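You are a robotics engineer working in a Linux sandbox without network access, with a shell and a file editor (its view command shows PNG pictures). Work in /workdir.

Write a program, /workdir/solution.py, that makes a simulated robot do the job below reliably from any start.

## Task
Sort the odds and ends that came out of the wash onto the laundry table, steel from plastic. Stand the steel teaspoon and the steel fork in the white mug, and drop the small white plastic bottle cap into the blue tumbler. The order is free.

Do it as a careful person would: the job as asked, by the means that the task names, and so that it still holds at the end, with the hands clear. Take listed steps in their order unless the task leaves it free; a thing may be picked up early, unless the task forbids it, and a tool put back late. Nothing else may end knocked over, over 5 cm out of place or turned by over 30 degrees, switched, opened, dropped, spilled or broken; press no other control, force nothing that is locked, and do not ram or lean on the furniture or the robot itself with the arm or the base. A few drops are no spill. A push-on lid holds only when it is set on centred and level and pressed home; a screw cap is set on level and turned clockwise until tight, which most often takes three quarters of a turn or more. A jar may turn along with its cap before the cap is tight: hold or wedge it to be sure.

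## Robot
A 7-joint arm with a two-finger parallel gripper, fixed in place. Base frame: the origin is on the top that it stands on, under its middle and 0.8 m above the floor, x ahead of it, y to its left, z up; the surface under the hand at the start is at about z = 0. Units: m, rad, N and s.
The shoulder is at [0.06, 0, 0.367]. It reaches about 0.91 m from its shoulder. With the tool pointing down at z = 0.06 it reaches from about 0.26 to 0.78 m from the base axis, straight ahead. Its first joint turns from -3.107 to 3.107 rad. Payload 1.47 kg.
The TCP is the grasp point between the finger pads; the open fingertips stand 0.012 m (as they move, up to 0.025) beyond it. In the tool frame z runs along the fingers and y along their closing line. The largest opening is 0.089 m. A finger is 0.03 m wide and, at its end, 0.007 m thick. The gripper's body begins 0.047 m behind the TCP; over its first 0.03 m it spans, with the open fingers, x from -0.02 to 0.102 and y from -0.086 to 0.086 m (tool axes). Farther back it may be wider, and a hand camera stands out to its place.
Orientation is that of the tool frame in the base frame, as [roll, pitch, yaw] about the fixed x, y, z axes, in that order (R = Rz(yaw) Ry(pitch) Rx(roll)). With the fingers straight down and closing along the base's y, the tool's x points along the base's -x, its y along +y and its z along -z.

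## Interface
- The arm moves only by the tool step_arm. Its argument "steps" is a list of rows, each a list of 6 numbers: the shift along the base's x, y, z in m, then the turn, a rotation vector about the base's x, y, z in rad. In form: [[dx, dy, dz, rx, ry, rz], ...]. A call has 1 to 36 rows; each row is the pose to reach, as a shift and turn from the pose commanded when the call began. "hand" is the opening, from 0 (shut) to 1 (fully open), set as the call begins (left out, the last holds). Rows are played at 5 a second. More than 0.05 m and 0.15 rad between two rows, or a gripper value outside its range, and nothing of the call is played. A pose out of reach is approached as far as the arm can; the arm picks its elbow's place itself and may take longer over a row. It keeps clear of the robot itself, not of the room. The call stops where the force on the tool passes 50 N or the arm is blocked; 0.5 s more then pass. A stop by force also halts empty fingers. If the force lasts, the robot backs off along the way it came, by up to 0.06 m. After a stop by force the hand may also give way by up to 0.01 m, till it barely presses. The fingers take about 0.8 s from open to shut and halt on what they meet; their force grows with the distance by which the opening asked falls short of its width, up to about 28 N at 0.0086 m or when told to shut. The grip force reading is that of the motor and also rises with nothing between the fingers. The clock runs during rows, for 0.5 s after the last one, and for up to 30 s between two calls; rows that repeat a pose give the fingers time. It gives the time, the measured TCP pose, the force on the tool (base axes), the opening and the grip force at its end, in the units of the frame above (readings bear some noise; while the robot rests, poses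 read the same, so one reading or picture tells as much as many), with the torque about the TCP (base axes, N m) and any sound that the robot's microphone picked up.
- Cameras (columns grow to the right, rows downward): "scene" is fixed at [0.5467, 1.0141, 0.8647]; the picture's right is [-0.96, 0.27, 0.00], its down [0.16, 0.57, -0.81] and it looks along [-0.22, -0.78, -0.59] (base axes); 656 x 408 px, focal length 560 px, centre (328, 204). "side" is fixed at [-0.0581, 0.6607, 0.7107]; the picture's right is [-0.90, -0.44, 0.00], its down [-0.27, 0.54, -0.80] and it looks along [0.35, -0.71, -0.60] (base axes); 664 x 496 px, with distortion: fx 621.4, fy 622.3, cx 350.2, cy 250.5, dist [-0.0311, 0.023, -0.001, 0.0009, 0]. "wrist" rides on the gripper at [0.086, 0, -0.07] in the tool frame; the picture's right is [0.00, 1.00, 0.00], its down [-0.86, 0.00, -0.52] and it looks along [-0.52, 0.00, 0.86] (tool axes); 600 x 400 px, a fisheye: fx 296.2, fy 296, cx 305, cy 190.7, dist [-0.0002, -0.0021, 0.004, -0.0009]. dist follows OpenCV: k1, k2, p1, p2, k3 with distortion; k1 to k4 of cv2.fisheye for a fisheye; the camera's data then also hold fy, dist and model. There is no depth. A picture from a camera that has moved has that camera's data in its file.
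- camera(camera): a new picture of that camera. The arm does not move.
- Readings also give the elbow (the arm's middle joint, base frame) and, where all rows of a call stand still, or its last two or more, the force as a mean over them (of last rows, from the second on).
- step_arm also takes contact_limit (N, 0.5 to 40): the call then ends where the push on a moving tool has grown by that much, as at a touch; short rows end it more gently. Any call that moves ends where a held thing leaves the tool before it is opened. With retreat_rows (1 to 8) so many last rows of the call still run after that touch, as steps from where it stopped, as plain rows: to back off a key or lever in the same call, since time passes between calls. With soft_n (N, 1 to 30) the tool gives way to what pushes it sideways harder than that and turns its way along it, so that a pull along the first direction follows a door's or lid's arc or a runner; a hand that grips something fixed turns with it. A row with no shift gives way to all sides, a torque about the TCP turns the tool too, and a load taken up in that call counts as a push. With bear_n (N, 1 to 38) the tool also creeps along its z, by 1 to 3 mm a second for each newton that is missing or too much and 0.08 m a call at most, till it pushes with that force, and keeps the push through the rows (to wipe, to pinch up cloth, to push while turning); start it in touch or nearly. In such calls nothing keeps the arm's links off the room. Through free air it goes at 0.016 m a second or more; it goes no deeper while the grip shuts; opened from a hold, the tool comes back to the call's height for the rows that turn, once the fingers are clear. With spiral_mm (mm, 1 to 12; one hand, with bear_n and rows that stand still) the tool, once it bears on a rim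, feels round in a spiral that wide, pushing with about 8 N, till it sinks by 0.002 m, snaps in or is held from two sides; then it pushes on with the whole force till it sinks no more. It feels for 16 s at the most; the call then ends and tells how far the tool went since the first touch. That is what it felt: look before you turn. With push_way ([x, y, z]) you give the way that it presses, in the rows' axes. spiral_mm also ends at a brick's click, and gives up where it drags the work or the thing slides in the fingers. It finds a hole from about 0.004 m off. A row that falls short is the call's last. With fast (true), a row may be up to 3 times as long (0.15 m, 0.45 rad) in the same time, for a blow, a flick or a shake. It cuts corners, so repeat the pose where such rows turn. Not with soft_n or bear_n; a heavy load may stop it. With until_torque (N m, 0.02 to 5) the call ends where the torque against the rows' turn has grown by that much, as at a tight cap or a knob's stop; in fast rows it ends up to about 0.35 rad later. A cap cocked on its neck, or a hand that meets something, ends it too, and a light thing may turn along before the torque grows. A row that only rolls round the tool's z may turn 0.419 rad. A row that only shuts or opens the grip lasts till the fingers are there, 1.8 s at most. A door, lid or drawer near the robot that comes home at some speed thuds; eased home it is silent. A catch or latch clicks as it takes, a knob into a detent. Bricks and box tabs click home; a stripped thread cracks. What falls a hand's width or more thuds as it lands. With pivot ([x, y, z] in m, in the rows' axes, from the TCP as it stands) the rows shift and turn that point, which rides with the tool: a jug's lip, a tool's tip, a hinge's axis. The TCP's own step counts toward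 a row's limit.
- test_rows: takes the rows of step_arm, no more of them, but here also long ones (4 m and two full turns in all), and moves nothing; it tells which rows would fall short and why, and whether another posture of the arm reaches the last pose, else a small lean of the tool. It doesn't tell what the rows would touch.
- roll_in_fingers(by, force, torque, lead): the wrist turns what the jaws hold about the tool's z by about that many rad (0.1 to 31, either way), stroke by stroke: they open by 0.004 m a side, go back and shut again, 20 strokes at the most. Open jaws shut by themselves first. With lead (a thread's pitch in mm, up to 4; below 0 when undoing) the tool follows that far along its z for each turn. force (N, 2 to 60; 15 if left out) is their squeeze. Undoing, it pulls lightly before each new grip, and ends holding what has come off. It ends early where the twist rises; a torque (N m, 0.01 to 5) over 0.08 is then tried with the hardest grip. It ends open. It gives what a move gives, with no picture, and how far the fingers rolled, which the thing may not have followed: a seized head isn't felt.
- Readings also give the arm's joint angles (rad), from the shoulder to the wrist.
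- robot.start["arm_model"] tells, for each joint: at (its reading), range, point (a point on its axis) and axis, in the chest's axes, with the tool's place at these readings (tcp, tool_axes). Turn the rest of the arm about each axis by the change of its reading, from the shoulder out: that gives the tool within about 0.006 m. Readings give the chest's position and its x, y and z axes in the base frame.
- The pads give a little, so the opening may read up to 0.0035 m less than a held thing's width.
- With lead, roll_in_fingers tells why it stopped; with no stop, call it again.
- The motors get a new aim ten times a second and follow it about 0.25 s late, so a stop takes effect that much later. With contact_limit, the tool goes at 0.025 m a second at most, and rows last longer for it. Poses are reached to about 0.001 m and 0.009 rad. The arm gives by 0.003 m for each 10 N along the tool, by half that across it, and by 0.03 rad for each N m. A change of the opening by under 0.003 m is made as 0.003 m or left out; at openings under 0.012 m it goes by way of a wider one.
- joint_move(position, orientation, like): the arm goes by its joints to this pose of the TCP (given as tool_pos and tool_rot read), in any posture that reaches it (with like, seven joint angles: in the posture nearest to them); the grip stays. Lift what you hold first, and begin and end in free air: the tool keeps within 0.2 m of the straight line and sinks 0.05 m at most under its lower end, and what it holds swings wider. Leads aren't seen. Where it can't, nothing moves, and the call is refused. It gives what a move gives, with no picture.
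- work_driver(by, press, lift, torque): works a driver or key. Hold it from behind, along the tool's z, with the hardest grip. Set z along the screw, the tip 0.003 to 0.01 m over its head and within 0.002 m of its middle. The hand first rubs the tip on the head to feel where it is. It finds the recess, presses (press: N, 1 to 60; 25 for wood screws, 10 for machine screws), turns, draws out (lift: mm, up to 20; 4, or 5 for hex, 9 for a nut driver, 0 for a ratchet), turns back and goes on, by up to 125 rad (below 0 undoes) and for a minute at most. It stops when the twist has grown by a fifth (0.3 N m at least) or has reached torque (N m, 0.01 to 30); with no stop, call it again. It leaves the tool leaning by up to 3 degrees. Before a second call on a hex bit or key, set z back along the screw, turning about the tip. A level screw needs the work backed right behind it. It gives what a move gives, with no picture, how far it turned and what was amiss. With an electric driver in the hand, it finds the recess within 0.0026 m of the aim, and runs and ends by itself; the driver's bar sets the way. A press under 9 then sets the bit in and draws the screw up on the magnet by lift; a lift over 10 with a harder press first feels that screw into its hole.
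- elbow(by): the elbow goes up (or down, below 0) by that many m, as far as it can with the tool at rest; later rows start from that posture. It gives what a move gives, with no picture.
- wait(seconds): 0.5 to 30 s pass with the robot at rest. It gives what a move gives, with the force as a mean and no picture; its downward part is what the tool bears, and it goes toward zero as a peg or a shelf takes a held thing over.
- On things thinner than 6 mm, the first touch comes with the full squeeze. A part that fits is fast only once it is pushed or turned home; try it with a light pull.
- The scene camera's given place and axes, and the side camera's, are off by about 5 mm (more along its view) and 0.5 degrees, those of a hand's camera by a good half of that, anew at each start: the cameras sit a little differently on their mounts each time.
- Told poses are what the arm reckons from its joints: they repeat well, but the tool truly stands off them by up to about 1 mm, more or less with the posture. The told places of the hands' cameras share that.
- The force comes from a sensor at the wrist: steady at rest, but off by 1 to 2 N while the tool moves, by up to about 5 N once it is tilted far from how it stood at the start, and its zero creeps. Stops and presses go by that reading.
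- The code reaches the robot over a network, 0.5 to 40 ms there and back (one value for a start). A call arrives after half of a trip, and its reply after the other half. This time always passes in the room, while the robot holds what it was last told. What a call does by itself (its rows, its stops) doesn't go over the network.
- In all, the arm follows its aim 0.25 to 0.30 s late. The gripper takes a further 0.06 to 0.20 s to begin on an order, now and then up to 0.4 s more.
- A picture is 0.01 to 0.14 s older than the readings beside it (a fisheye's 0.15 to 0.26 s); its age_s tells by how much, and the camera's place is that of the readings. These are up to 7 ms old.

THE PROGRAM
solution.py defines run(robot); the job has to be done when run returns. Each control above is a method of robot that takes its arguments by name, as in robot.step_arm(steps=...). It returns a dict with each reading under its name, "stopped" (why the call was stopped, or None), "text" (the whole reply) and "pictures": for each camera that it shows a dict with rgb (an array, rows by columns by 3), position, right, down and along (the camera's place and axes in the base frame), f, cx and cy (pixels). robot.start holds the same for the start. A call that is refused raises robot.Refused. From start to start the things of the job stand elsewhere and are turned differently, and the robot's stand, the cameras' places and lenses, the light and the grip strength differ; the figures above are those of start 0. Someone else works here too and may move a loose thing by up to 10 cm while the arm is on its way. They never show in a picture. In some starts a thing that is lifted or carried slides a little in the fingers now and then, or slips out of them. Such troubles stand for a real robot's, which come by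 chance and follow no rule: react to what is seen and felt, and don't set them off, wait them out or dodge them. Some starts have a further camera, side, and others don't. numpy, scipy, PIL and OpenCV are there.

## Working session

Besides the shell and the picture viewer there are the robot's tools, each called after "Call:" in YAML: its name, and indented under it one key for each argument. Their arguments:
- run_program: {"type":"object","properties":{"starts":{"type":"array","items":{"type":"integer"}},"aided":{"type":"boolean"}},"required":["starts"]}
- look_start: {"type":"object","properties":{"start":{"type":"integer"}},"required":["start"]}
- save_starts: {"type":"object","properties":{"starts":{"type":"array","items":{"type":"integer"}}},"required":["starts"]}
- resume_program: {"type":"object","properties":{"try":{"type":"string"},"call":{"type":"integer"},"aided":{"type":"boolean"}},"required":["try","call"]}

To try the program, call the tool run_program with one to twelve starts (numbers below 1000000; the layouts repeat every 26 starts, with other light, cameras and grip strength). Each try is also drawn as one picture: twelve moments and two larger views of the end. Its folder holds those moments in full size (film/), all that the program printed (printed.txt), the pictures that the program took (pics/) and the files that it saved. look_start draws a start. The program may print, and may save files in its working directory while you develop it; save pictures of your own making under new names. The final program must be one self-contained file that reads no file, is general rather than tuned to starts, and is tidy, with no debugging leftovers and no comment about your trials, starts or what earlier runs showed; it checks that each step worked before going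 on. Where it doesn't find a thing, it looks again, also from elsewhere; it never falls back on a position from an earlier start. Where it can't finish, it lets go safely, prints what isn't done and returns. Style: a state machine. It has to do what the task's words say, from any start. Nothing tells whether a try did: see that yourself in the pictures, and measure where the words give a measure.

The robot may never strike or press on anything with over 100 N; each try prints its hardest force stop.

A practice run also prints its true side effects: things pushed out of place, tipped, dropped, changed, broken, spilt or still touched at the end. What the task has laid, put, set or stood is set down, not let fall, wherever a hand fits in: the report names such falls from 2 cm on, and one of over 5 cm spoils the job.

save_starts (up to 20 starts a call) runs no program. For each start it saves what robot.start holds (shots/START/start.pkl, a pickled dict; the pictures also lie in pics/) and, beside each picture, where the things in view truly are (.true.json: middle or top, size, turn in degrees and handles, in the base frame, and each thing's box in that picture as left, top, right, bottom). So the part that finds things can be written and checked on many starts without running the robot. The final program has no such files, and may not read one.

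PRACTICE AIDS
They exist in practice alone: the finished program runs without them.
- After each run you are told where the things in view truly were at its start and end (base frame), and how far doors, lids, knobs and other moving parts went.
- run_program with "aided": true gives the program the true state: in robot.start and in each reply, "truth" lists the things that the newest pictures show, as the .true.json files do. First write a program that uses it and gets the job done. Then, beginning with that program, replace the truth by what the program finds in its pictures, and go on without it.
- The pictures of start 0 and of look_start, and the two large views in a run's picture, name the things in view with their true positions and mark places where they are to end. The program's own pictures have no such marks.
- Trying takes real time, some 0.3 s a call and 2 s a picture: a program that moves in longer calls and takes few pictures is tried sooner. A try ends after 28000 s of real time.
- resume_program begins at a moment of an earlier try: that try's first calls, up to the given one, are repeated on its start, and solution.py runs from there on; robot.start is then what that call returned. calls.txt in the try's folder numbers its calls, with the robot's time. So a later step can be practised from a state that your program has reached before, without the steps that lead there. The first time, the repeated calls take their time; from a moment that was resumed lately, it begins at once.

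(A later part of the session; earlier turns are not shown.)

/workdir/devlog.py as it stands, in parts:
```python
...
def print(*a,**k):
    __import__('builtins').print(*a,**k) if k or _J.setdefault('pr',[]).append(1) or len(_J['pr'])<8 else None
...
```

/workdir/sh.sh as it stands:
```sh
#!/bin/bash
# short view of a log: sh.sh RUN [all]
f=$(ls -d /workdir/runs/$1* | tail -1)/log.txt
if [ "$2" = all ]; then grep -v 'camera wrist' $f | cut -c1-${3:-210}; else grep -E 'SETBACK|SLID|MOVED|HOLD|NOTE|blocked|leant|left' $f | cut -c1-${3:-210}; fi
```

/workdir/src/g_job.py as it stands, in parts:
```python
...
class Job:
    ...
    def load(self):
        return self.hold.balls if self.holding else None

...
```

```bash
cd /workdir && for s in 2 5 6; do echo "== $s"; ./sh.sh 017_start$s x 230; done
```

```text
== 2
   MOVED cap [0.394, -0.197, 0.008] -> [0.399, -0.195, 0.008] -79.0 0
  51 step_arm 0.6067415730337079 cl= t=88.5 p=[0.1767 0.1308 0.1507] f=[ 0.   0.2 -0.2] m=[-0.05  0.   -0.01] w=0.054 g=0.0    off=[-50.4   2.5  89.6] SLID heard: thud
SETBACK the mug is not where it was
SETBACK the mug is not where it was
   HOLD pitch 40B w=0.0160 shift=False spine=[-0.0229 -0.      0.0156  0.1188 -0.      0.1345]
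  99 joint_move  cl= t=154.7 p=[0.4275 0.1033 0.2891] f=[-0.1 -0.3 -0.7] m=[ 0.07 -0.01  0.01] w=0.0139 g=27.8 dq=0.00   off=[0.2 3.4 2.1] SLID
  102 step_arm 0.3707865168539326 cl= t=163.6 p=[0.4281 0.0836 0.1771] f=[ 0.1 -0.2 -0.2] m=[0.04 0.01 0.  ] w=0.0329 g=0.1    off=[ 2.9  2.4 11.6] SLID
   HOLD pitch 0B w=0.0097 shift=False spine=[-0.034  -0.      0.0228  0.096   0.      0.0228]
  119 step_arm  cl= t=190.0 p=[ 0.3572 -0.116   0.144 ] f=[ 0.3 -0.2 -0.6] m=[ 0.03  0.03 -0.01] w=0.0101 g=27.6    off=[ 4.8 -0.  -0.1] SLID
SETBACK the hand did not arrive: stopped in row 8: the force on the tool changed by as much as was asked; the commanded pose now lies on the row's line, as far along as the tool got
  137 step_arm  cl=5.0 t=221.2 p=[0.4246 0.0364 0.152 ] f=[ 0.2  0.1 -0.5] m=[ 0.06 -0.02  0.02] w=0.0 g=22.5  stopped in row 8: the force on the tool changed by as much as was asked; the commanded pos  off=[55.8 15.8 -8.5] SLID s
SETBACK the hand did not arrive: stopped in row 8: the force on the tool changed by as much as was asked; the commanded pose now lies on the row's line, as far along as the tool got
  138 step_arm  cl= t=223.4 p=[0.4255 0.0392 0.2192] f=[ 0.1 -0.1 -0.3] m=[ 0.05 -0.01  0.02] w=0.0 g=23.1    off=[125.9  15.9   3.6] SLID
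SETBACK it slipped out of the fingers
== 5
   MOVED cap [0.229, -0.242, 0.008] -> [0.168, -0.252, 0.008] 134.0 0
SETBACK the jaws shut to 0.0281 m, not to 0.0340 m
  35 step_arm 0.6067415730337079 cl= t=60.0 p=[0.2457 0.0036 0.1455] f=[0.  0.2 0.2] m=[-0.01  0.    0.01] w=0.0538 g=0.1    off=[-51.1  -5.3  99.8] SLID
   HOLD pitch 10A w=0.0097 shift=False spine=[ 0.0422  0.      0.018  -0.0858  0.      0.0406]
  64 step_arm 0.3707865168539326 cl= t=108.5 p=[ 0.2828 -0.3782  0.1006] f=[0.3 0.2 0.3] m=[ 0.02  0.03 -0.03] w=0.0328 g=0.0    off=[1.7 0.7 8. ] SLID
   HOLD pitch 0B w=0.0160 shift=False spine=[-0.018   0.      0.0228  0.167   0.      0.0228]
  87 joint_move  cl= t=144.2 p=[ 0.2416 -0.3101  0.2105] f=[-0.1  0.2 -0.2] m=[-0.03  0.01  0.03] w=0.0 g=22.8 dq=0.02 the held thing left the tool; the commanded pose is now the measured one  off=[ -15.7 -169.7   66. ] SLID
SETBACK the arm did not arrive: the held thing left the tool; the commanded pose is now the measured one
SETBACK it slipped out of the fingers
   MOVED fork [0.27, -0.282, 0.014] -> [0.27, -0.271, 0.002] -1.0 0
   HOLD pitch 0A w=0.0160 shift=False spine=[ 0.018  -0.      0.0228 -0.167  -0.      0.0228]
  102 step_arm  cl= t=169.5 p=[ 0.1955 -0.2702  0.144 ] f=[ 0.4  0.  -0.4] m=[0.   0.08 0.  ] w=0.014 g=27.8    off=[ 1.1 -0.1  6. ] SLID
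   MOVED teaspoon [0.284, -0.394, 0.061] -> [0.285, -0.402, 0.065] 97.0 67
SETBACK the hand did not arrive: stopped in row 9: the force on the tool changed by as much as was asked; the commanded pose now lies on the row's line, as far along as the tool got
   MOVED teaspoon [0.285, -0.402, 0.065] -> [0.307, -0.383, 0.066] 118.0 71
  119 step_arm  cl=5.0 t=197.8 p=[ 0.2801 -0.3799  0.2127] f=[0.2 0.  0. ] m=[ 0.   -0.01  0.  ] w=0.0 g=22.1  stopped in row 9: the force on the tool changed by as much as was asked; the commanded pos  off=[-35.9  38.6  56.8] SLI
SETBACK the hand did not arrive: stopped in row 9: the force on the tool changed by as much as was asked; the commanded pose now lies on the row's line, as far along as the tool got
  120 step_arm  cl= t=200.6 p=[ 0.2787 -0.3824  0.2894] f=[ 0.2 -0.1  0.1] m=[ 0.01 -0.01 -0.02] w=0.0 g=22.8    off=[-149.8   62.1  114.9] SLID
SETBACK it slipped out of the fingers
== 6
   HOLD pitch 0A w=0.0106 shift=False spine=[ 0.023   0.      0.0228 -0.107   0.      0.0228]
  46 step_arm 0.3707865168539326 cl= t=74.6 p=[ 0.3031 -0.3754  0.112 ] f=[ 0.   0.1 -0.1] m=[-0.01  0.01  0.01] w=0.0328 g=0.1    off=[ 1.4 -1.  11.6] SLID
   HOLD pitch 0B w=0.0160 shift=False spine=[-0.018   0.      0.0228  0.167  -0.      0.0228]
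  74 step_arm  cl= t=112.1 p=[ 0.3247 -0.1748  0.1055] f=[0.2 0.3 0. ] m=[-0.04  0.03 -0.01] w=0.0 g=18.4  stopped in row 8: the held thing left the tool; the commanded pose is now the measured one  off=[-6.4  0.2 80.2] SLID stopp
SETBACK the hand did not arrive: stopped in row 8: the held thing left the tool; the commanded pose is now the measured one
  75 step_arm  cl= t=113.5 p=[ 0.3253 -0.1745  0.1439] f=[ 0.6  0.6 -0.1] m=[-0.09  0.08  0.  ] w=0.0 g=19.0    off=[ -5.8  -0.6 118.6] SLID
SETBACK it slipped out of the fingers
   HOLD pitch 0B w=0.0160 shift=False spine=[-0.018  -0.      0.0228  0.167  -0.      0.0228]
  111 joint_move  cl= t=163.8 p=[ 0.2992 -0.2972  0.218 ] f=[ 0.3  0.7 -0.3] m=[-0.08  0.01  0.03] w=0.014 g=22.7 dq=0.18   off=[-0.9  0.2  5.2] SLID
  116 joint_move  cl= t=170.0 p=[ 0.4201 -0.3248  0.2876] f=[ 1.   1.5 -0.3] m=[-0.1   0.07  0.02] w=0.0 g=18.6 dq=0.25 the held thing left the tool; the commanded pose is now the measured one  off=[ 112.4 -129.7  153.7] SLID hear
SETBACK the arm did not arrive: the held thing left the tool; the commanded pose is now the measured one
SETBACK it slipped out of the fingers
   HOLD pitch 0B w=0.0099 shift=False spine=[-0.089   0.      0.0228  0.096   0.      0.0228]
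SETBACK the jaws shut to 0.0140 m, not to 0.0099 m
```

```bash
cd /workdir && cat dev.py t6.py t3.py; ls runs/017_start5 | grep -v look_; ls runs/017_start5/film
```

```text
import json,pickle,glob,os,numpy as np
def starts(): return sorted(int(d) for d in os.listdir('/workdir/shots'))
def load(s):
    st=pickle.load(open(f'/workdir/shots/{s}/start.pkl','rb'))
    th={}
    for f in glob.glob(f'/workdir/shots/{s}/pics/*.true.json'):
        for t in json.load(open(f))['things']:
            th[t['name']]=t
    return st,th
import cv2
def project(c,P):
    d=np.asarray(P,float)-c['position']
    x,y,z=d@c['right'],d@c['down'],d@c['along']
    k=c.get('dist',np.zeros(5))
    if c.get('model')=='fisheye':
        r=np.hypot(x,y)+1e-12; t=np.arctan2(r,z); t2=t*t
        s=t*(1+t2*(k[0]+t2*(k[1]+t2*(k[2]+t2*k[3]))))/r
        a,b=x*s,y*s
    else:
        z=np.maximum(z,1e-3); a,b=x/z,y/z; r2=a*a+b*b
        g=1+r2*(k[0]+r2*(k[1]+r2*k[4]))
        a,b=a*g+2*k[2]*a*b+k[3]*(r2+2*a*a),b*g+k[2]*(r2+2*b*b)+2*k[3]*a*b
    return np.stack([c['cx']+c['f']*a,c['cy']+c.get('fy',c['f'])*b],-1)
def ortho(c,x0,x1,y0,y1,res,z=0):
    xs=np.arange(x1,x0,-res); ys=np.arange(y1,y0,-res)
    X,Y=np.meshgrid(xs,ys,indexing='ij')
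    uv=project(c,np.stack([X,Y,X*0+z],-1)).astype(np.float32)
    return cv2.remap(c['rgb'],uv[...,0],uv[...,1],cv2.INTER_LINEAR)
def grid(im,x1,y1,res,step=0.05):
    im=np.ascontiguousarray(im)
    for k in range(-30,30):
        r=int(round((x1-k*step)/res)); c=int(round((y1-k*step)/res))
        col=(0,255,255) if k==0 else (0,160,0)
        if 0<=r<im.shape[0]: im[r,::3]=col; cv2.putText(im,'%.2f'%(k*step),(0,r),0,0.35,(255,255,0))
        if 0<=c<im.shape[1]: im[::3,c]=col; cv2.putText(im,'%.2f'%(k*step),(c,10),0,0.3,(255,255,0))
    return im
def save(fn,im): cv2.imwrite(fn,cv2.cvtColor(np.ascontiguousarray(im),cv2.COLOR_RGB2BGR))
def tile(ims,n):
    ims=list(ims)
    while len(ims)%n: ims.append(ims[0]*0)
    return np.vstack([np.hstack(ims[i:i+n]) for i in range(0,len(ims),n)])
def pic(fn):
    c=json.load(open(fn[:-4]+'.json')); c={k:(np.array(v) if isinstance(v,list) else v) for k,v in c.items()}
    c['rgb']=cv2.imread(fn)[...,::-1].copy(); return c
from lib import *
from t5 import setup
import sys
def draw(room,title,extra=()):
    im=np.full((330,400,3),235,np.uint8); res=0.002
    def px(P):
        Q=np.asarray(P)[...,:3]@room.axes.T
        return np.stack([(0.6-Q[...,0])/res,(room.wall+0.02-Q[...,1])/res],-1).round().astype(np.int32)
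    def poly(P,c,f=False):
        h=cv2.convexHull(px(P)); cv2.fillConvexPoly(im,h,c) if f else cv2.polylines(im,[h],True,c,1)
    cv2.line(im,(0,10),(400,10),(0,120,0),2)
    poly(np.array([(x,y,0) for x in(-.14,.14) for y in (-.125,.218)]),(60,60,60))
    cv2.circle(im,tuple(px((0.06,0,0))),30,(60,60,60))
    if room.tray: poly(room.to_base(*np.array([(u,v) for u in (room.tray[0][0],room.tray[1][0]) for v in (room.tray[0][1],room.tray[1][1])]).T),(230,0,130))
    for n,t in room.things.items():
        if isinstance(t,Round): poly(t.points(),{'mug':(0,0,0),'tumbler':(0,0,255),'cap':(255,0,0)}[n])
        else:
            cv2.line(im,tuple(px(t.spot(0))),tuple(px(t.spot(t.length))),(200,80,0) if t.tines else (0,140,140),2); cv2.circle(im,tuple(px(t.spot(t.length-0.015))),6,(200,80,0) if t.tines else (0,140,140),-1)
    for P,c in extra: poly(P,c)
    cv2.putText(im,title,(5,320),0,0.7,(0,0,0),2); im[:,-1]=0; im[-1]=0
    return im
if __name__=='__main__':
    save('pics/lay.png',tile([draw(setup(int(l))[2],l) for l in sys.argv[1:]],4))
from lib import *
import time,sys,pickle
from multiprocessing import Pool
cv2.setNumThreads(1)
def one(s):
    st,_=load(s); T=layout(s%26); arm=Arm(st); b=rballs(arm,st['joint angles'],0.089); t0=time.time()
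    V={n:View(p,b) for n,p in st['pictures'].items()}
    room=Room(*find_wall(V.values())[:2])
    for v in V.values(): v.balance(room)
    room.tray=find_patch(V.values(),room,'pink',0.035); mat=find_patch(V.values(),room,'purple',0.006)
    R=[]
    for cn,v in V.items():
        F={}
        for n in SHAPES:
            oth=[f for f in F.values() if f is not None and f.score>0.45]
            f=F[n]=find_round(v,room,SHAPES[n],oth,may_lie=n=='tumbler') if isinstance(SHAPES[n],Round) else find_utensil(v,room,SHAPES[n],oth)
            if n in T:
                vis=sample(v.open,v.project(T[n].points())).mean()
                R.append((s,cn,n,vis,0 if f is None else f.score,9 if f is None else np.linalg.norm(np.subtract(f.at,T[n].at)),np.degrees(np.arccos(np.cos(f.yaw-T[n].yaw))) if f is not None and hasattr(f,'yaw') else 0, getattr(f,'lying',None)))
    return R,(s,room.wall,room.tray,mat,time.time()-t0)
if __name__=='__main__':
    out=Pool(2).map(one,starts()[:int(sys.argv[1])]); R=sum([o[0] for o in out],[]); pickle.dump(R,open('/tmp/R.pkl','wb'))
    for o in out[:26:3]: s,w,t,m,dt=o[1]; print(s,round(w,3),None if t is None else np.array(t)[:,:2].ravel(),None if m is None else np.array(m)[:,:2].ravel(),round(dt,1))
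    for cn in('scene','side','wrist'):
        for n in SHAPES:
            r=[x for x in R if x[1]==cn and x[2]==n]; good=[x for x in r if x[5]<0.035 and x[6]<20]; bad=[x for x in r if x not in good]
            print(cn,n,len(good),'/',len(r),'score',np.percentile([x[4] for x in good],(0,10,50)),'err',np.percentile([x[5] for x in good],(50,90,100)),'bad',[(x[0],round(float(x[3]),1),round(x[4],2)) for x in sorted(bad,key=lambda x:-x[4])[:3]])
calls.txt
film
film.png
log.txt
pics
printed.txt
solution.py
00_0s.png
01_18s.png
02_31s.png
03_50s.png
04_68s.png
05_90s.png
06_105s.png
07_132s.png
08_157s.png
09_186s.png
10_211s.png
11_244s.png
```

```bash
cd /workdir && export OMP_NUM_THREADS=1; python t6.py 0 1 2 3 4 5 6 7 8 9 10 11 12 13 14 15 16 17 18 19 20 21 22 23 24 25 && python -c "
import cv2; im=cv2.imread('pics/lay.png'); print(im.shape); cv2.imwrite('pics/lay.png',cv2.resize(im,None,fx=0.8,fy=0.8,interpolation=cv2.INTER_AREA))"; grep -v 'camera wrist' runs/017_start2/log.txt | sed -n '/^  119 /,/^  139 /p' | cut -c1-200
```

```text
(2310, 1600, 3)
  119 step_arm  cl= t=190.0 p=[ 0.3572 -0.116   0.144 ] f=[ 0.3 -0.2 -0.6] m=[ 0.03  0.03 -0.01] w=0.0101 g=27.6    off=[ 4.8 -0.  -0.1] SLID
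STATE aim teaspoon
  120 joint_move  cl= t=191.7 p=[ 0.3702 -0.1106  0.2002] f=[ 0.4 -0.3 -0.6] m=[0.05 0.05 0.  ] w=0.0101 g=27.8 dq=0.03   off=[ 4.4 -0.  -0.3]
  121 joint_move  cl= t=194.1 p=[0.3996 0.103  0.223 ] f=[ 0.2 -0.5 -0.8] m=[ 0.04  0.05 -0.04] w=0.0101 g=28.5 dq=0.01   off=[ 3.8 -0.3  0. ]
   OBS *tumbler s=0.57 e=6.5 d=5.3 | *mug s=0.66 e=2.6 d=5.2 ears2 0.1s
STATE deliver teaspoon
  124 joint_move  cl= t=198.1 p=[0.3165 0.0975 0.2088] f=[ 0.2 -0.5 -0.7] m=[ 0.1   0.05 -0.03] w=0.0101 g=28.1 dq=0.02   off=[ 4.7  0.3 -0.3]
  125 joint_move  cl= t=199.7 p=[0.3402 0.1071 0.2427] f=[ 0.  -0.3 -0.5] m=[0.06 0.01 0.  ] w=0.0101 g=28.3 dq=0.00   off=[ 4.8 -0.4 -0. ]
  126 joint_move  cl= t=201.0 p=[0.4256 0.0381 0.2181] f=[ 0.2 -0.1 -0.5] m=[ 0.05 -0.01  0.03] w=0.0101 g=27.8 dq=0.02   off=[4.5 0.2 0.8]
  127 step_arm  cl=5.0 t=204.7 p=[0.4231 0.0355 0.1529] f=[ 0.1 -0.1 -0.6] m=[ 0.05 -0.02  0.02] w=0.0101 g=27.9  stopped in row 8: the force on the tool changed by as much as was asked; the commanded
SETBACK the hand did not arrive: stopped in row 8: the force on the tool changed by as much as was asked; the commanded pose now lies on the row's line, as far along as the tool got
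STATE recover teaspoon
  128 step_arm  cl= t=206.5 p=[0.4251 0.0387 0.2186] f=[ 0.1 -0.1 -0.7] m=[ 0.06 -0.02  0.01] w=0.0101 g=27.6    off=[ 4.2 -0.2 -0.8]
STATE aim teaspoon
  129 joint_move  cl= t=208.0 p=[0.352  0.1162 0.2554] f=[ 0.2 -0.1 -0.8] m=[0.08 0.   0.03] w=0.0101 g=27.3 dq=0.10   off=[ 4.2  0.5 -0.7]
  130 joint_move  cl= t=209.7 p=[0.2987 0.114  0.2094] f=[ 0.1 -0.3 -0.6] m=[ 0.06  0.04 -0.01] w=0.0101 g=27.2 dq=0.02   off=[ 4.   0.2 -1.1]
  131 joint_move  cl= t=211.5 p=[0.4006 0.1018 0.2221] f=[ 0.  -0.3 -0.6] m=[ 0.03  0.01 -0.01] w=0.0101 g=28.4 dq=0.06   off=[ 4.2  0.1 -1.5]
   OBS *tumbler s=0.55 e=6.5 d=5.7 | *mug s=0.61 e=2.6 d=4.8 ears2 0.1s
STATE deliver teaspoon
  134 joint_move  cl= t=214.7 p=[0.3101 0.1108 0.2042] f=[ 0.2 -0.5 -0.7] m=[ 0.1   0.06 -0.02] w=0.0101 g=27.7 dq=0.02   off=[ 4.2 -0.3 -1.1]
  135 joint_move  cl= t=216.3 p=[0.3715 0.088  0.2361] f=[-0.1 -0.1 -0.7] m=[ 0.07 -0.02 -0.01] w=0.0101 g=28.2 dq=0.22   off=[ 4.6 -0.1 -1.2]
  136 joint_move  cl= t=217.4 p=[0.4258 0.0388 0.2181] f=[ 0.2  0.1 -0.5] m=[ 0.04 -0.01  0.02] w=0.0101 g=28.1 dq=0.01   off=[ 4.6 -0.   0.1]
  137 step_arm  cl=5.0 t=221.2 p=[0.4246 0.0364 0.152 ] f=[ 0.2  0.1 -0.5] m=[ 0.06 -0.02  0.02] w=0.0 g=22.5  stopped in row 8: the force on the tool changed by as much as was asked; the commanded po
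SETBACK the hand did not arrive: stopped in row 8: the force on the tool changed by as much as was asked; the commanded pose now lies on the row's line, as far along as the tool got
STATE recover teaspoon
  138 step_arm  cl= t=223.4 p=[0.4255 0.0392 0.2192] f=[ 0.1 -0.1 -0.3] m=[ 0.05 -0.01  0.02] w=0.0 g=23.1    off=[125.9  15.9   3.6] SLID
SETBACK it slipped out of the fingers
STATE recover teaspoon
STATE choose teaspoon
STATE inspect teaspoon
STATE survey teaspoon
  139 joint_move  cl= t=224.8 p=[0.4155 0.0389 0.215 ] f=[ 0.2  0.2 -0.4] m=[0.05 0.   0.01] w=0.0 g=22.7 dq=0.00  
```

View /workdir/pics/lay.png

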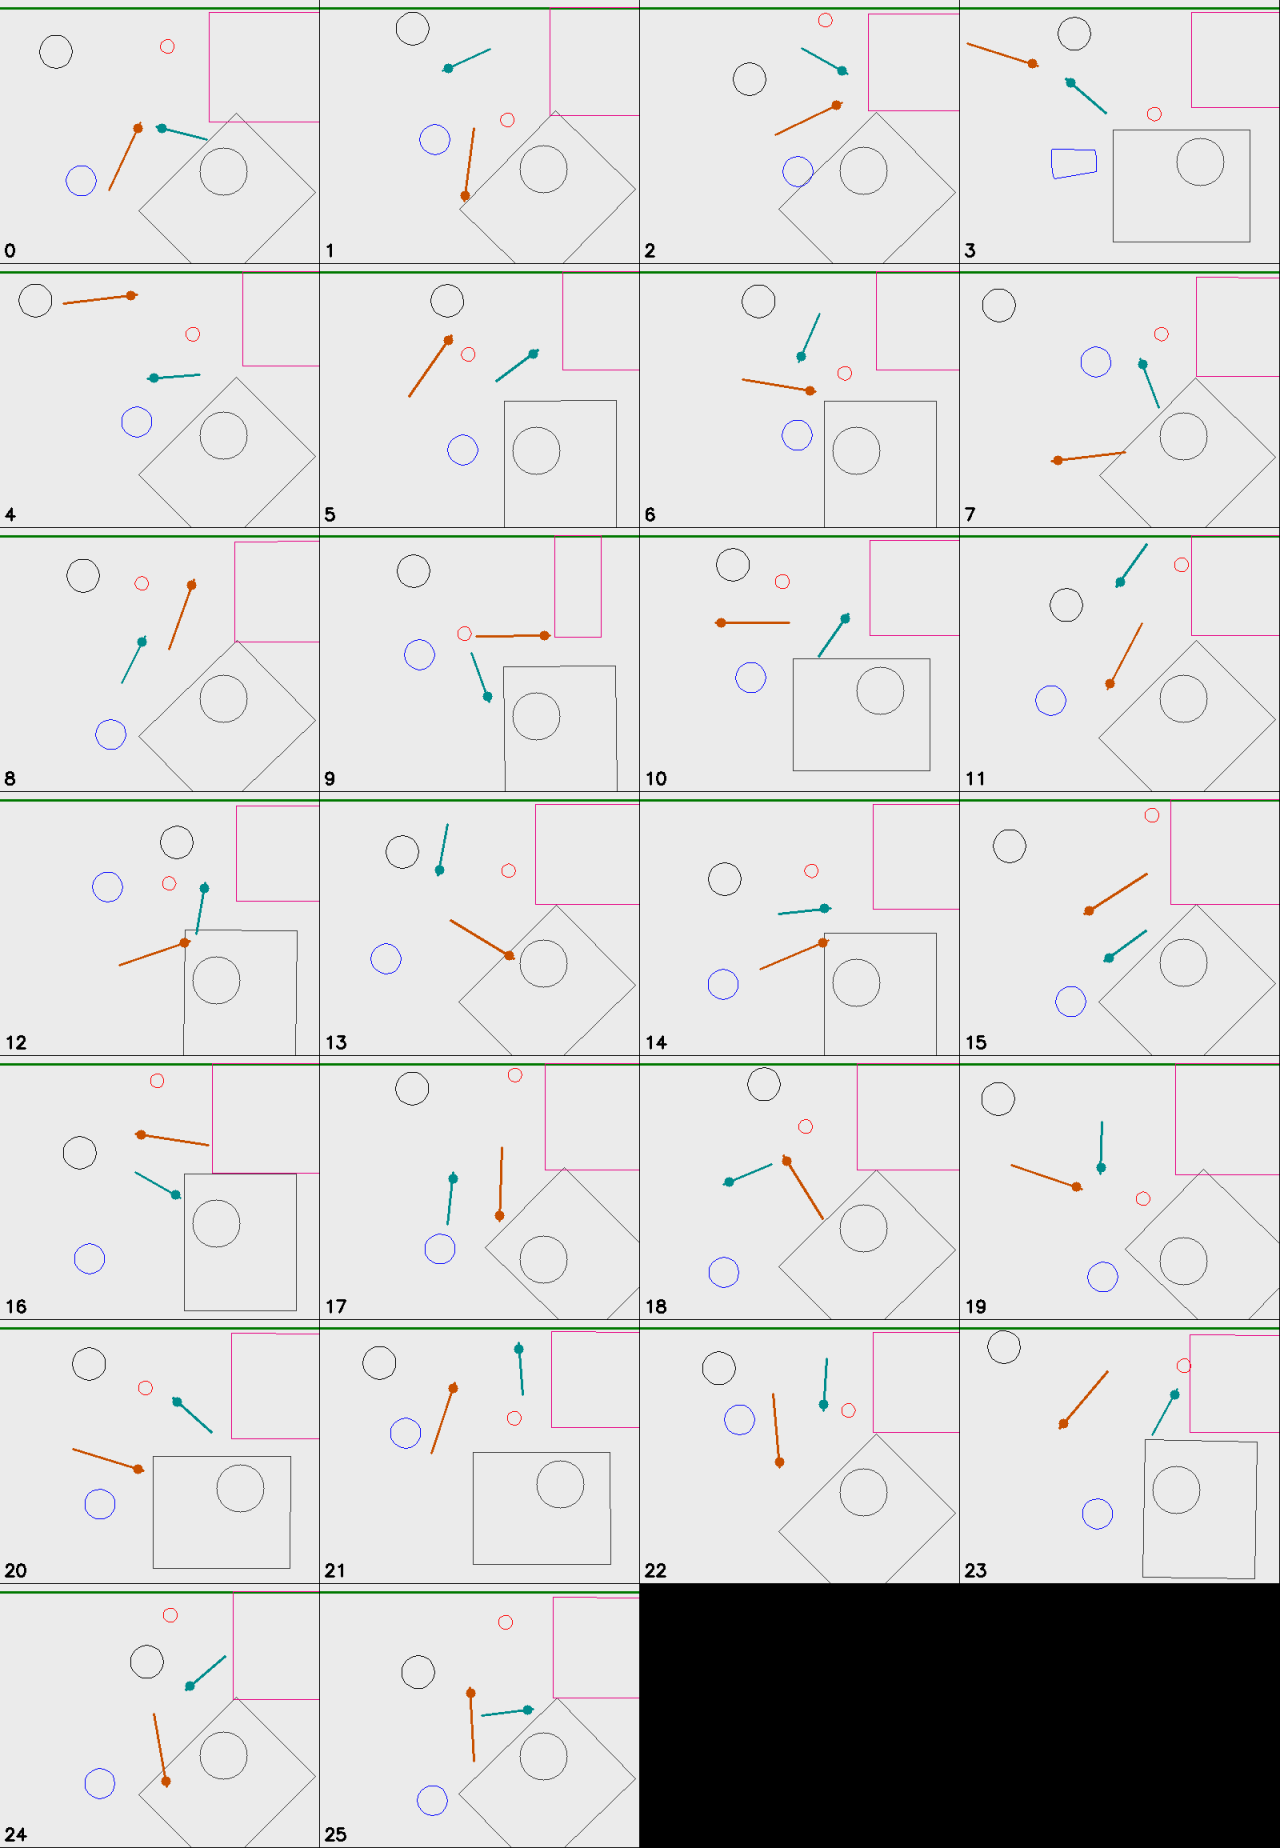

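View /workdir/runs/017_start5/film.png

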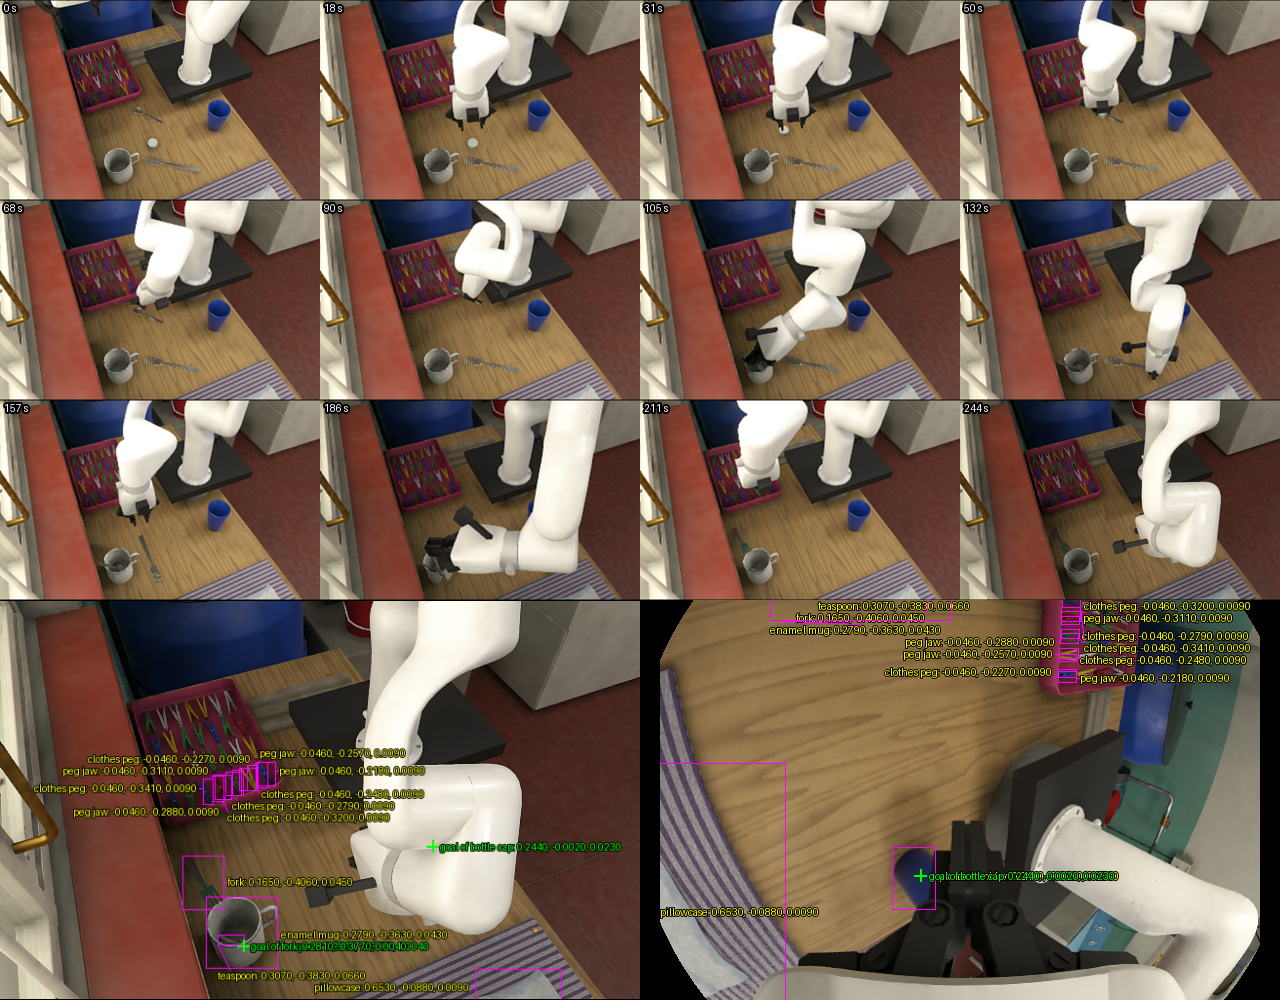

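```bash
cd /workdir && f(){ grep -v 'camera wrist\|OBS' runs/017_start$1/log.txt | sed -n "/^  $2 /,/^  $3 /p" | sed 's/stopped in row \([0-9]*\).*as far as/R\1/; s/the held thing left the tool; the commanded pose is now the measured one/LEFT/g;s/the force on the tool changed by as much as was asked; the commanded pos/TOUCH/;s/stopped_.*//'| cut -c1-190; }; f 5 78 87; echo; f 5 99 119; echo; f 6 70 75; echo; f 6 104 116
```

```text
  99 step_arm  cl=5.0 t=163.7 p=[ 0.196  -0.2697  0.031 ] f=[0.4 0.1 0.1] m=[-0.02  0.05  0.01] w=0.0328 g=0.0   
  100 step_arm  cl=2.0 t=165.4 p=[ 0.1959 -0.2715  0.025 ] f=[0.1 0.3 1.3] m=[-0.04  0.04  0.02] w=0.0328 g=0.0  stopped in row 6: TOUCH  stopped in row 6: the force on the tool changed by a
  101 step_arm 0.0 cl= t=166.6 p=[ 0.1961 -0.2706  0.0254] f=[0.6 0.  1.6] m=[-0.01  0.06  0.01] w=0.014 g=27.8   
  102 step_arm  cl= t=169.5 p=[ 0.1955 -0.2702  0.144 ] f=[ 0.4  0.  -0.4] m=[0.   0.08 0.  ] w=0.014 g=27.8    off=[ 1.1 -0.1  6. ] SLID
STATE aim fork
  103 joint_move  cl= t=171.2 p=[ 0.2476 -0.3194  0.2059] f=[-0.1  0.1 -0.3] m=[-0.04 -0.01  0.01] w=0.014 g=28.1 dq=0.02   off=[ 1.3 -0.   5.8]
  104 joint_move  cl= t=172.2 p=[ 0.2535 -0.3174  0.2226] f=[ 0.1  0.3 -0.7] m=[-0.07  0.03  0.02] w=0.014 g=27.8 dq=0.04   off=[0.8 0.3 5.2]
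STATE deliver fork
  107 joint_move  cl= t=175.6 p=[ 0.4016 -0.3824  0.2964] f=[ 0.1  0.2 -0.4] m=[-0.02  0.    0.01] w=0.014 g=28.0 dq=0.00   off=[0.3 0.5 5.4]
  108 joint_move  cl= t=176.7 p=[ 0.2843 -0.3886  0.2929] f=[ 0.6 -0.1 -0.3] m=[ 0.    0.   -0.05] w=0.014 g=28.0 dq=0.00   off=[ 0.5 -0.8  5.2]
  109 joint_move  cl= t=177.4 p=[ 0.276  -0.3811  0.2882] f=[ 0.3 -0.2 -0.4] m=[-0.01  0.   -0.03] w=0.014 g=27.9 dq=0.01   off=[ 1.2 -0.5  5.1]
   MOVED teaspoon [0.284, -0.394, 0.061] -> [0.285, -0.402, 0.065] 97.0 67
  110 step_arm  cl=5.0 t=181.7 p=[ 0.2772 -0.3788  0.2116] f=[0.2 0.  0.8] m=[ 0.01 -0.01 -0.02] w=0.014 g=27.8  stopped in row 9: TOUCH  off=[0.7 0.2 4.7] stopped in row 9: the force on the
SETBACK the hand did not arrive: stopped in row 9: TOUCHe now lies on the row's line, as far along as the tool got
STATE recover fork
  111 step_arm  cl= t=183.6 p=[ 0.2754 -0.3809  0.289 ] f=[ 0.2  0.1 -0.4] m=[-0.01  0.01  0.01] w=0.014 g=27.7    off=[0.3 0.2 4.8]
STATE aim fork
  112 joint_move  cl= t=185.7 p=[ 0.3638 -0.3695  0.3035] f=[ 0.2  0.  -0.2] m=[ 0.01  0.   -0.01] w=0.014 g=27.7 dq=0.02   off=[ 0.8 -0.   5.2]
  113 joint_move  cl= t=186.7 p=[ 0.5201 -0.3202  0.3349] f=[ 0.1  0.2 -0.3] m=[-0.02  0.02  0.01] w=0.014 g=27.7 dq=0.02   off=[0.9 0.1 4.7]
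  114 joint_move  cl= t=189.0 p=[ 0.3454 -0.3717  0.2232] f=[0.2 0.3 0. ] m=[-0.03  0.03  0.  ] w=0.014 g=27.9 dq=0.08   off=[0.8 0.3 5.6]
STATE deliver fork
  117 joint_move  cl= t=192.7 p=[ 0.3559 -0.3751  0.3131] f=[ 0.2  0.2 -0.2] m=[0.   0.   0.01] w=0.014 g=28.1 dq=0.01   off=[-0.2  0.   8.8]
  118 joint_move  cl= t=193.6 p=[ 0.2767 -0.3826  0.2882] f=[ 0.3  0.3 -0.3] m=[ 0.   -0.01  0.01] w=0.014 g=28.1 dq=0.01   off=[-0.2 -0.5  8.9]
   MOVED teaspoon [0.285, -0.402, 0.065] -> [0.307, -0.383, 0.066] 118.0 71
  119 step_arm  cl=5.0 t=197.8 p=[ 0.2801 -0.3799  0.2127] f=[0.2 0.  0. ] m=[ 0.   -0.01  0.  ] w=0.0 g=22.1  stopped in row 9: TOUCH  off=[-35.9  38.6  56.8] SLID stopped in row 9: the for


  104 joint_move  cl= t=149.1 p=[ 0.3302 -0.1752  0.1441] f=[0.3 0.6 0.3] m=[-0.1   0.04  0.  ] w=0.0328 g=0.2 dq=0.07  
   HOLD pitch 0B w=0.0160 shift=False spine=[-0.018  -0.      0.0228  0.167  -0.      0.0228]
STATE grasp fork
  107 step_arm  cl=5.0 t=156.0 p=[ 0.3302 -0.1751  0.0311] f=[0.2 0.3 0.7] m=[-0.05  0.02  0.  ] w=0.0328 g=0.0   
  108 step_arm  cl=2.0 t=157.8 p=[ 0.33   -0.1754  0.0244] f=[0.4 0.3 0.3] m=[-0.06  0.05  0.  ] w=0.0328 g=0.1  stopped in row 7: TOUCH  stopped in row 7: the force on the tool changed by a
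  109 step_arm 0.0 cl= t=159.0 p=[ 0.3301 -0.1754  0.0249] f=[0.3 0.2 1. ] m=[-0.07  0.   -0.01] w=0.014 g=22.6   
  110 step_arm  cl= t=161.7 p=[ 0.3302 -0.1751  0.1434] f=[ 0.4  0.6 -0.1] m=[-0.09  0.03  0.  ] w=0.014 g=22.9    off=[-0.4 -0.8  0.3]
STATE aim fork
  111 joint_move  cl= t=163.8 p=[ 0.2992 -0.2972  0.218 ] f=[ 0.3  0.7 -0.3] m=[-0.08  0.01  0.03] w=0.014 g=22.7 dq=0.18   off=[-0.9  0.2  5.2] SLID
STATE deliver fork
  114 joint_move  cl= t=166.7 p=[ 0.3255 -0.2444  0.2185] f=[0.4 0.4 0. ] m=[-0.03  0.02  0.03] w=0.014 g=22.9 dq=0.04   off=[-0.8  0.5  4.5]
  115 joint_move  cl= t=168.4 p=[ 0.3721 -0.298   0.2541] f=[ 0.3  0.4 -0.3] m=[-0.02  0.04  0.01] w=0.014 g=22.7 dq=0.01   off=[-1.5  0.9  5.6]
  116 joint_move  cl= t=170.0 p=[ 0.4201 -0.3248  0.2876] f=[ 1.   1.5 -0.3] m=[-0.1   0.07  0.02] w=0.0 g=18.6 dq=0.25 LEFT  off=[ 112.4 -129.7  153.7] SLID heard: thud
```

```bash
cd /workdir && grep -n "^ *\(74\|127\|137\)\b" runs/017_start6/calls.txt runs/017_start2/calls.txt | cut -c1-300; head -c 1500 runs/017_start8/.link/answer17; echo; cat shots/5/pics/*wrist*.true.json | python -c "
import json,sys
d=json.load(sys.stdin)
for t in d['things']:
    if 'peg' not in t['name']: print(t)"
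```

```text
runs/017_start6/calls.txt:74:74 112.1 s step_arm
runs/017_start6/calls.txt:127:127 186.7 s joint_move
runs/017_start2/calls.txt:74:74 116.0 s joint_move
runs/017_start2/calls.txt:127:127 204.7 s step_arm
runs/017_start2/calls.txt:137:137 221.2 s step_arm
{"stopped": null, "text": "time: 34.8\ntool_pos: [0.408, -0.0596, 0.1409]\ntool_rot: [3.14, -0.002, -2.622]\ncontact_force: [-0.1, 0.0, -0.1]\nmoment: [-0.01, -0.02, 0.0]\ngrip_width: 0.0345\ngrasp_force: 16.5\njoint angles: [0.166, 0.009, -0.335, 2.669, 0.007, 0.466, 2.447]\nelbow: [0.1141, -0.0082, 0.66]\njoints allow a turn about the tool's z of: [0.524, -5.411]\nchest position: [0.0001, 0.0, 0.3669]\nchest axes: [[1.0, 0.0, 0.0], [0.0, 1.0, 0.0], [0.0, 0.0, 1.0]]", "time": 34.8, "tool_pos": [0.408, -0.0596, 0.1409], "tool_rot": [3.14, -0.002, -2.622], "contact_force": [-0.1, 0.0, -0.1], "moment": [-0.01, -0.02, 0.0], "grip_width": 0.0345, "grasp_force": 16.5, "joint angles": [0.166, 0.009, -0.335, 2.669, 0.007, 0.466, 2.447], "elbow": [0.1141, -0.0082, 0.66], "joints allow a turn about the tool's z of": [0.524, -5.411], "chest position": [0.0001, 0.0, 0.3669], "chest axes": [[1.0, 0.0, 0.0], [0.0, 1.0, 0.0], [0.0, 0.0, 1.0]], "truth": [{"name": "teaspoon", "centre": [0.287, 0.093, 0.002], "size": [0.13, 0.025, 0.005], "yaw": -71.0, "tilt": 0, "foot_top_z": [0.0, 0.005], "handles": [[0.279, 0.118, 0.002]]}, {"name": "fork", "centre": [0.284, -0.072, 0.002], "size": [0.185, 0.024, 0.004], "yaw": -64.0, "tilt": 0, "foot_top_z": [0.0, 0.004], "handles": [[0.268, -0.039, 0.002]]}, {"name": "bottle cap", "centre": [0.41, -0.059, 0.121], "size": [0.034, 0.034, 0.016], "yaw": 94.0, "tilt": 0, "foot_top_z": [0.113, 0.129]}, {"name": "plastic tumbler", "centre": [0.193, 0.264, 0.05
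{'name': 'teaspoon', 'centre': [0.107, -0.213, 0.002], 'size': [0.13, 0.025, 0.005], 'yaw': -143.0, 'tilt': 0, 'foot_top_z': [0.0, 0.005], 'handles': [[0.128, -0.197, 0.002]], 'box': [366, 108, 406, 167]}
{'name': 'mug', 'top': [0.281, -0.376, 0.004], 'size': [0.056, 0.056], 'yaw': 96.0}
{'name': 'fork', 'centre': [0.324, -0.213, 0.002], 'size': [0.185, 0.024, 0.004], 'yaw': -125.0, 'tilt': 0, 'foot_top_z': [0.0, 0.004], 'handles': [[0.345, -0.183, 0.002]], 'box': [337, 211, 405, 257]}
{'name': 'bottle cap', 'centre': [0.229, -0.242, 0.008], 'size': [0.034, 0.034, 0.016], 'yaw': 134.0, 'tilt': 0, 'foot_top_z': [0.0, 0.016], 'box': [357, 189, 376, 209]}
{'name': 'plastic tumbler', 'centre': [0.244, -0.003, 0.053], 'size': [0.074, 0.075, 0.105], 'yaw': -97.0, 'tilt': 0, 'foot_top_z': [0.0, 0.105], 'box': [457, 192, 509, 249]}
{'name': 'laundry window casement', 'centre': [0.083, -0.549, 0.692], 'handles': [[0.322, -0.504, 0.493]], 'moves': 'turns', 'axis': [0.0, 0.0, -1.0], 'pivot': [-0.171, -0.565, 0.35], 'now': 0.0, 'shut_open': [0.0, 70.0], 'box': [-24, 57, 166, 508]}
```

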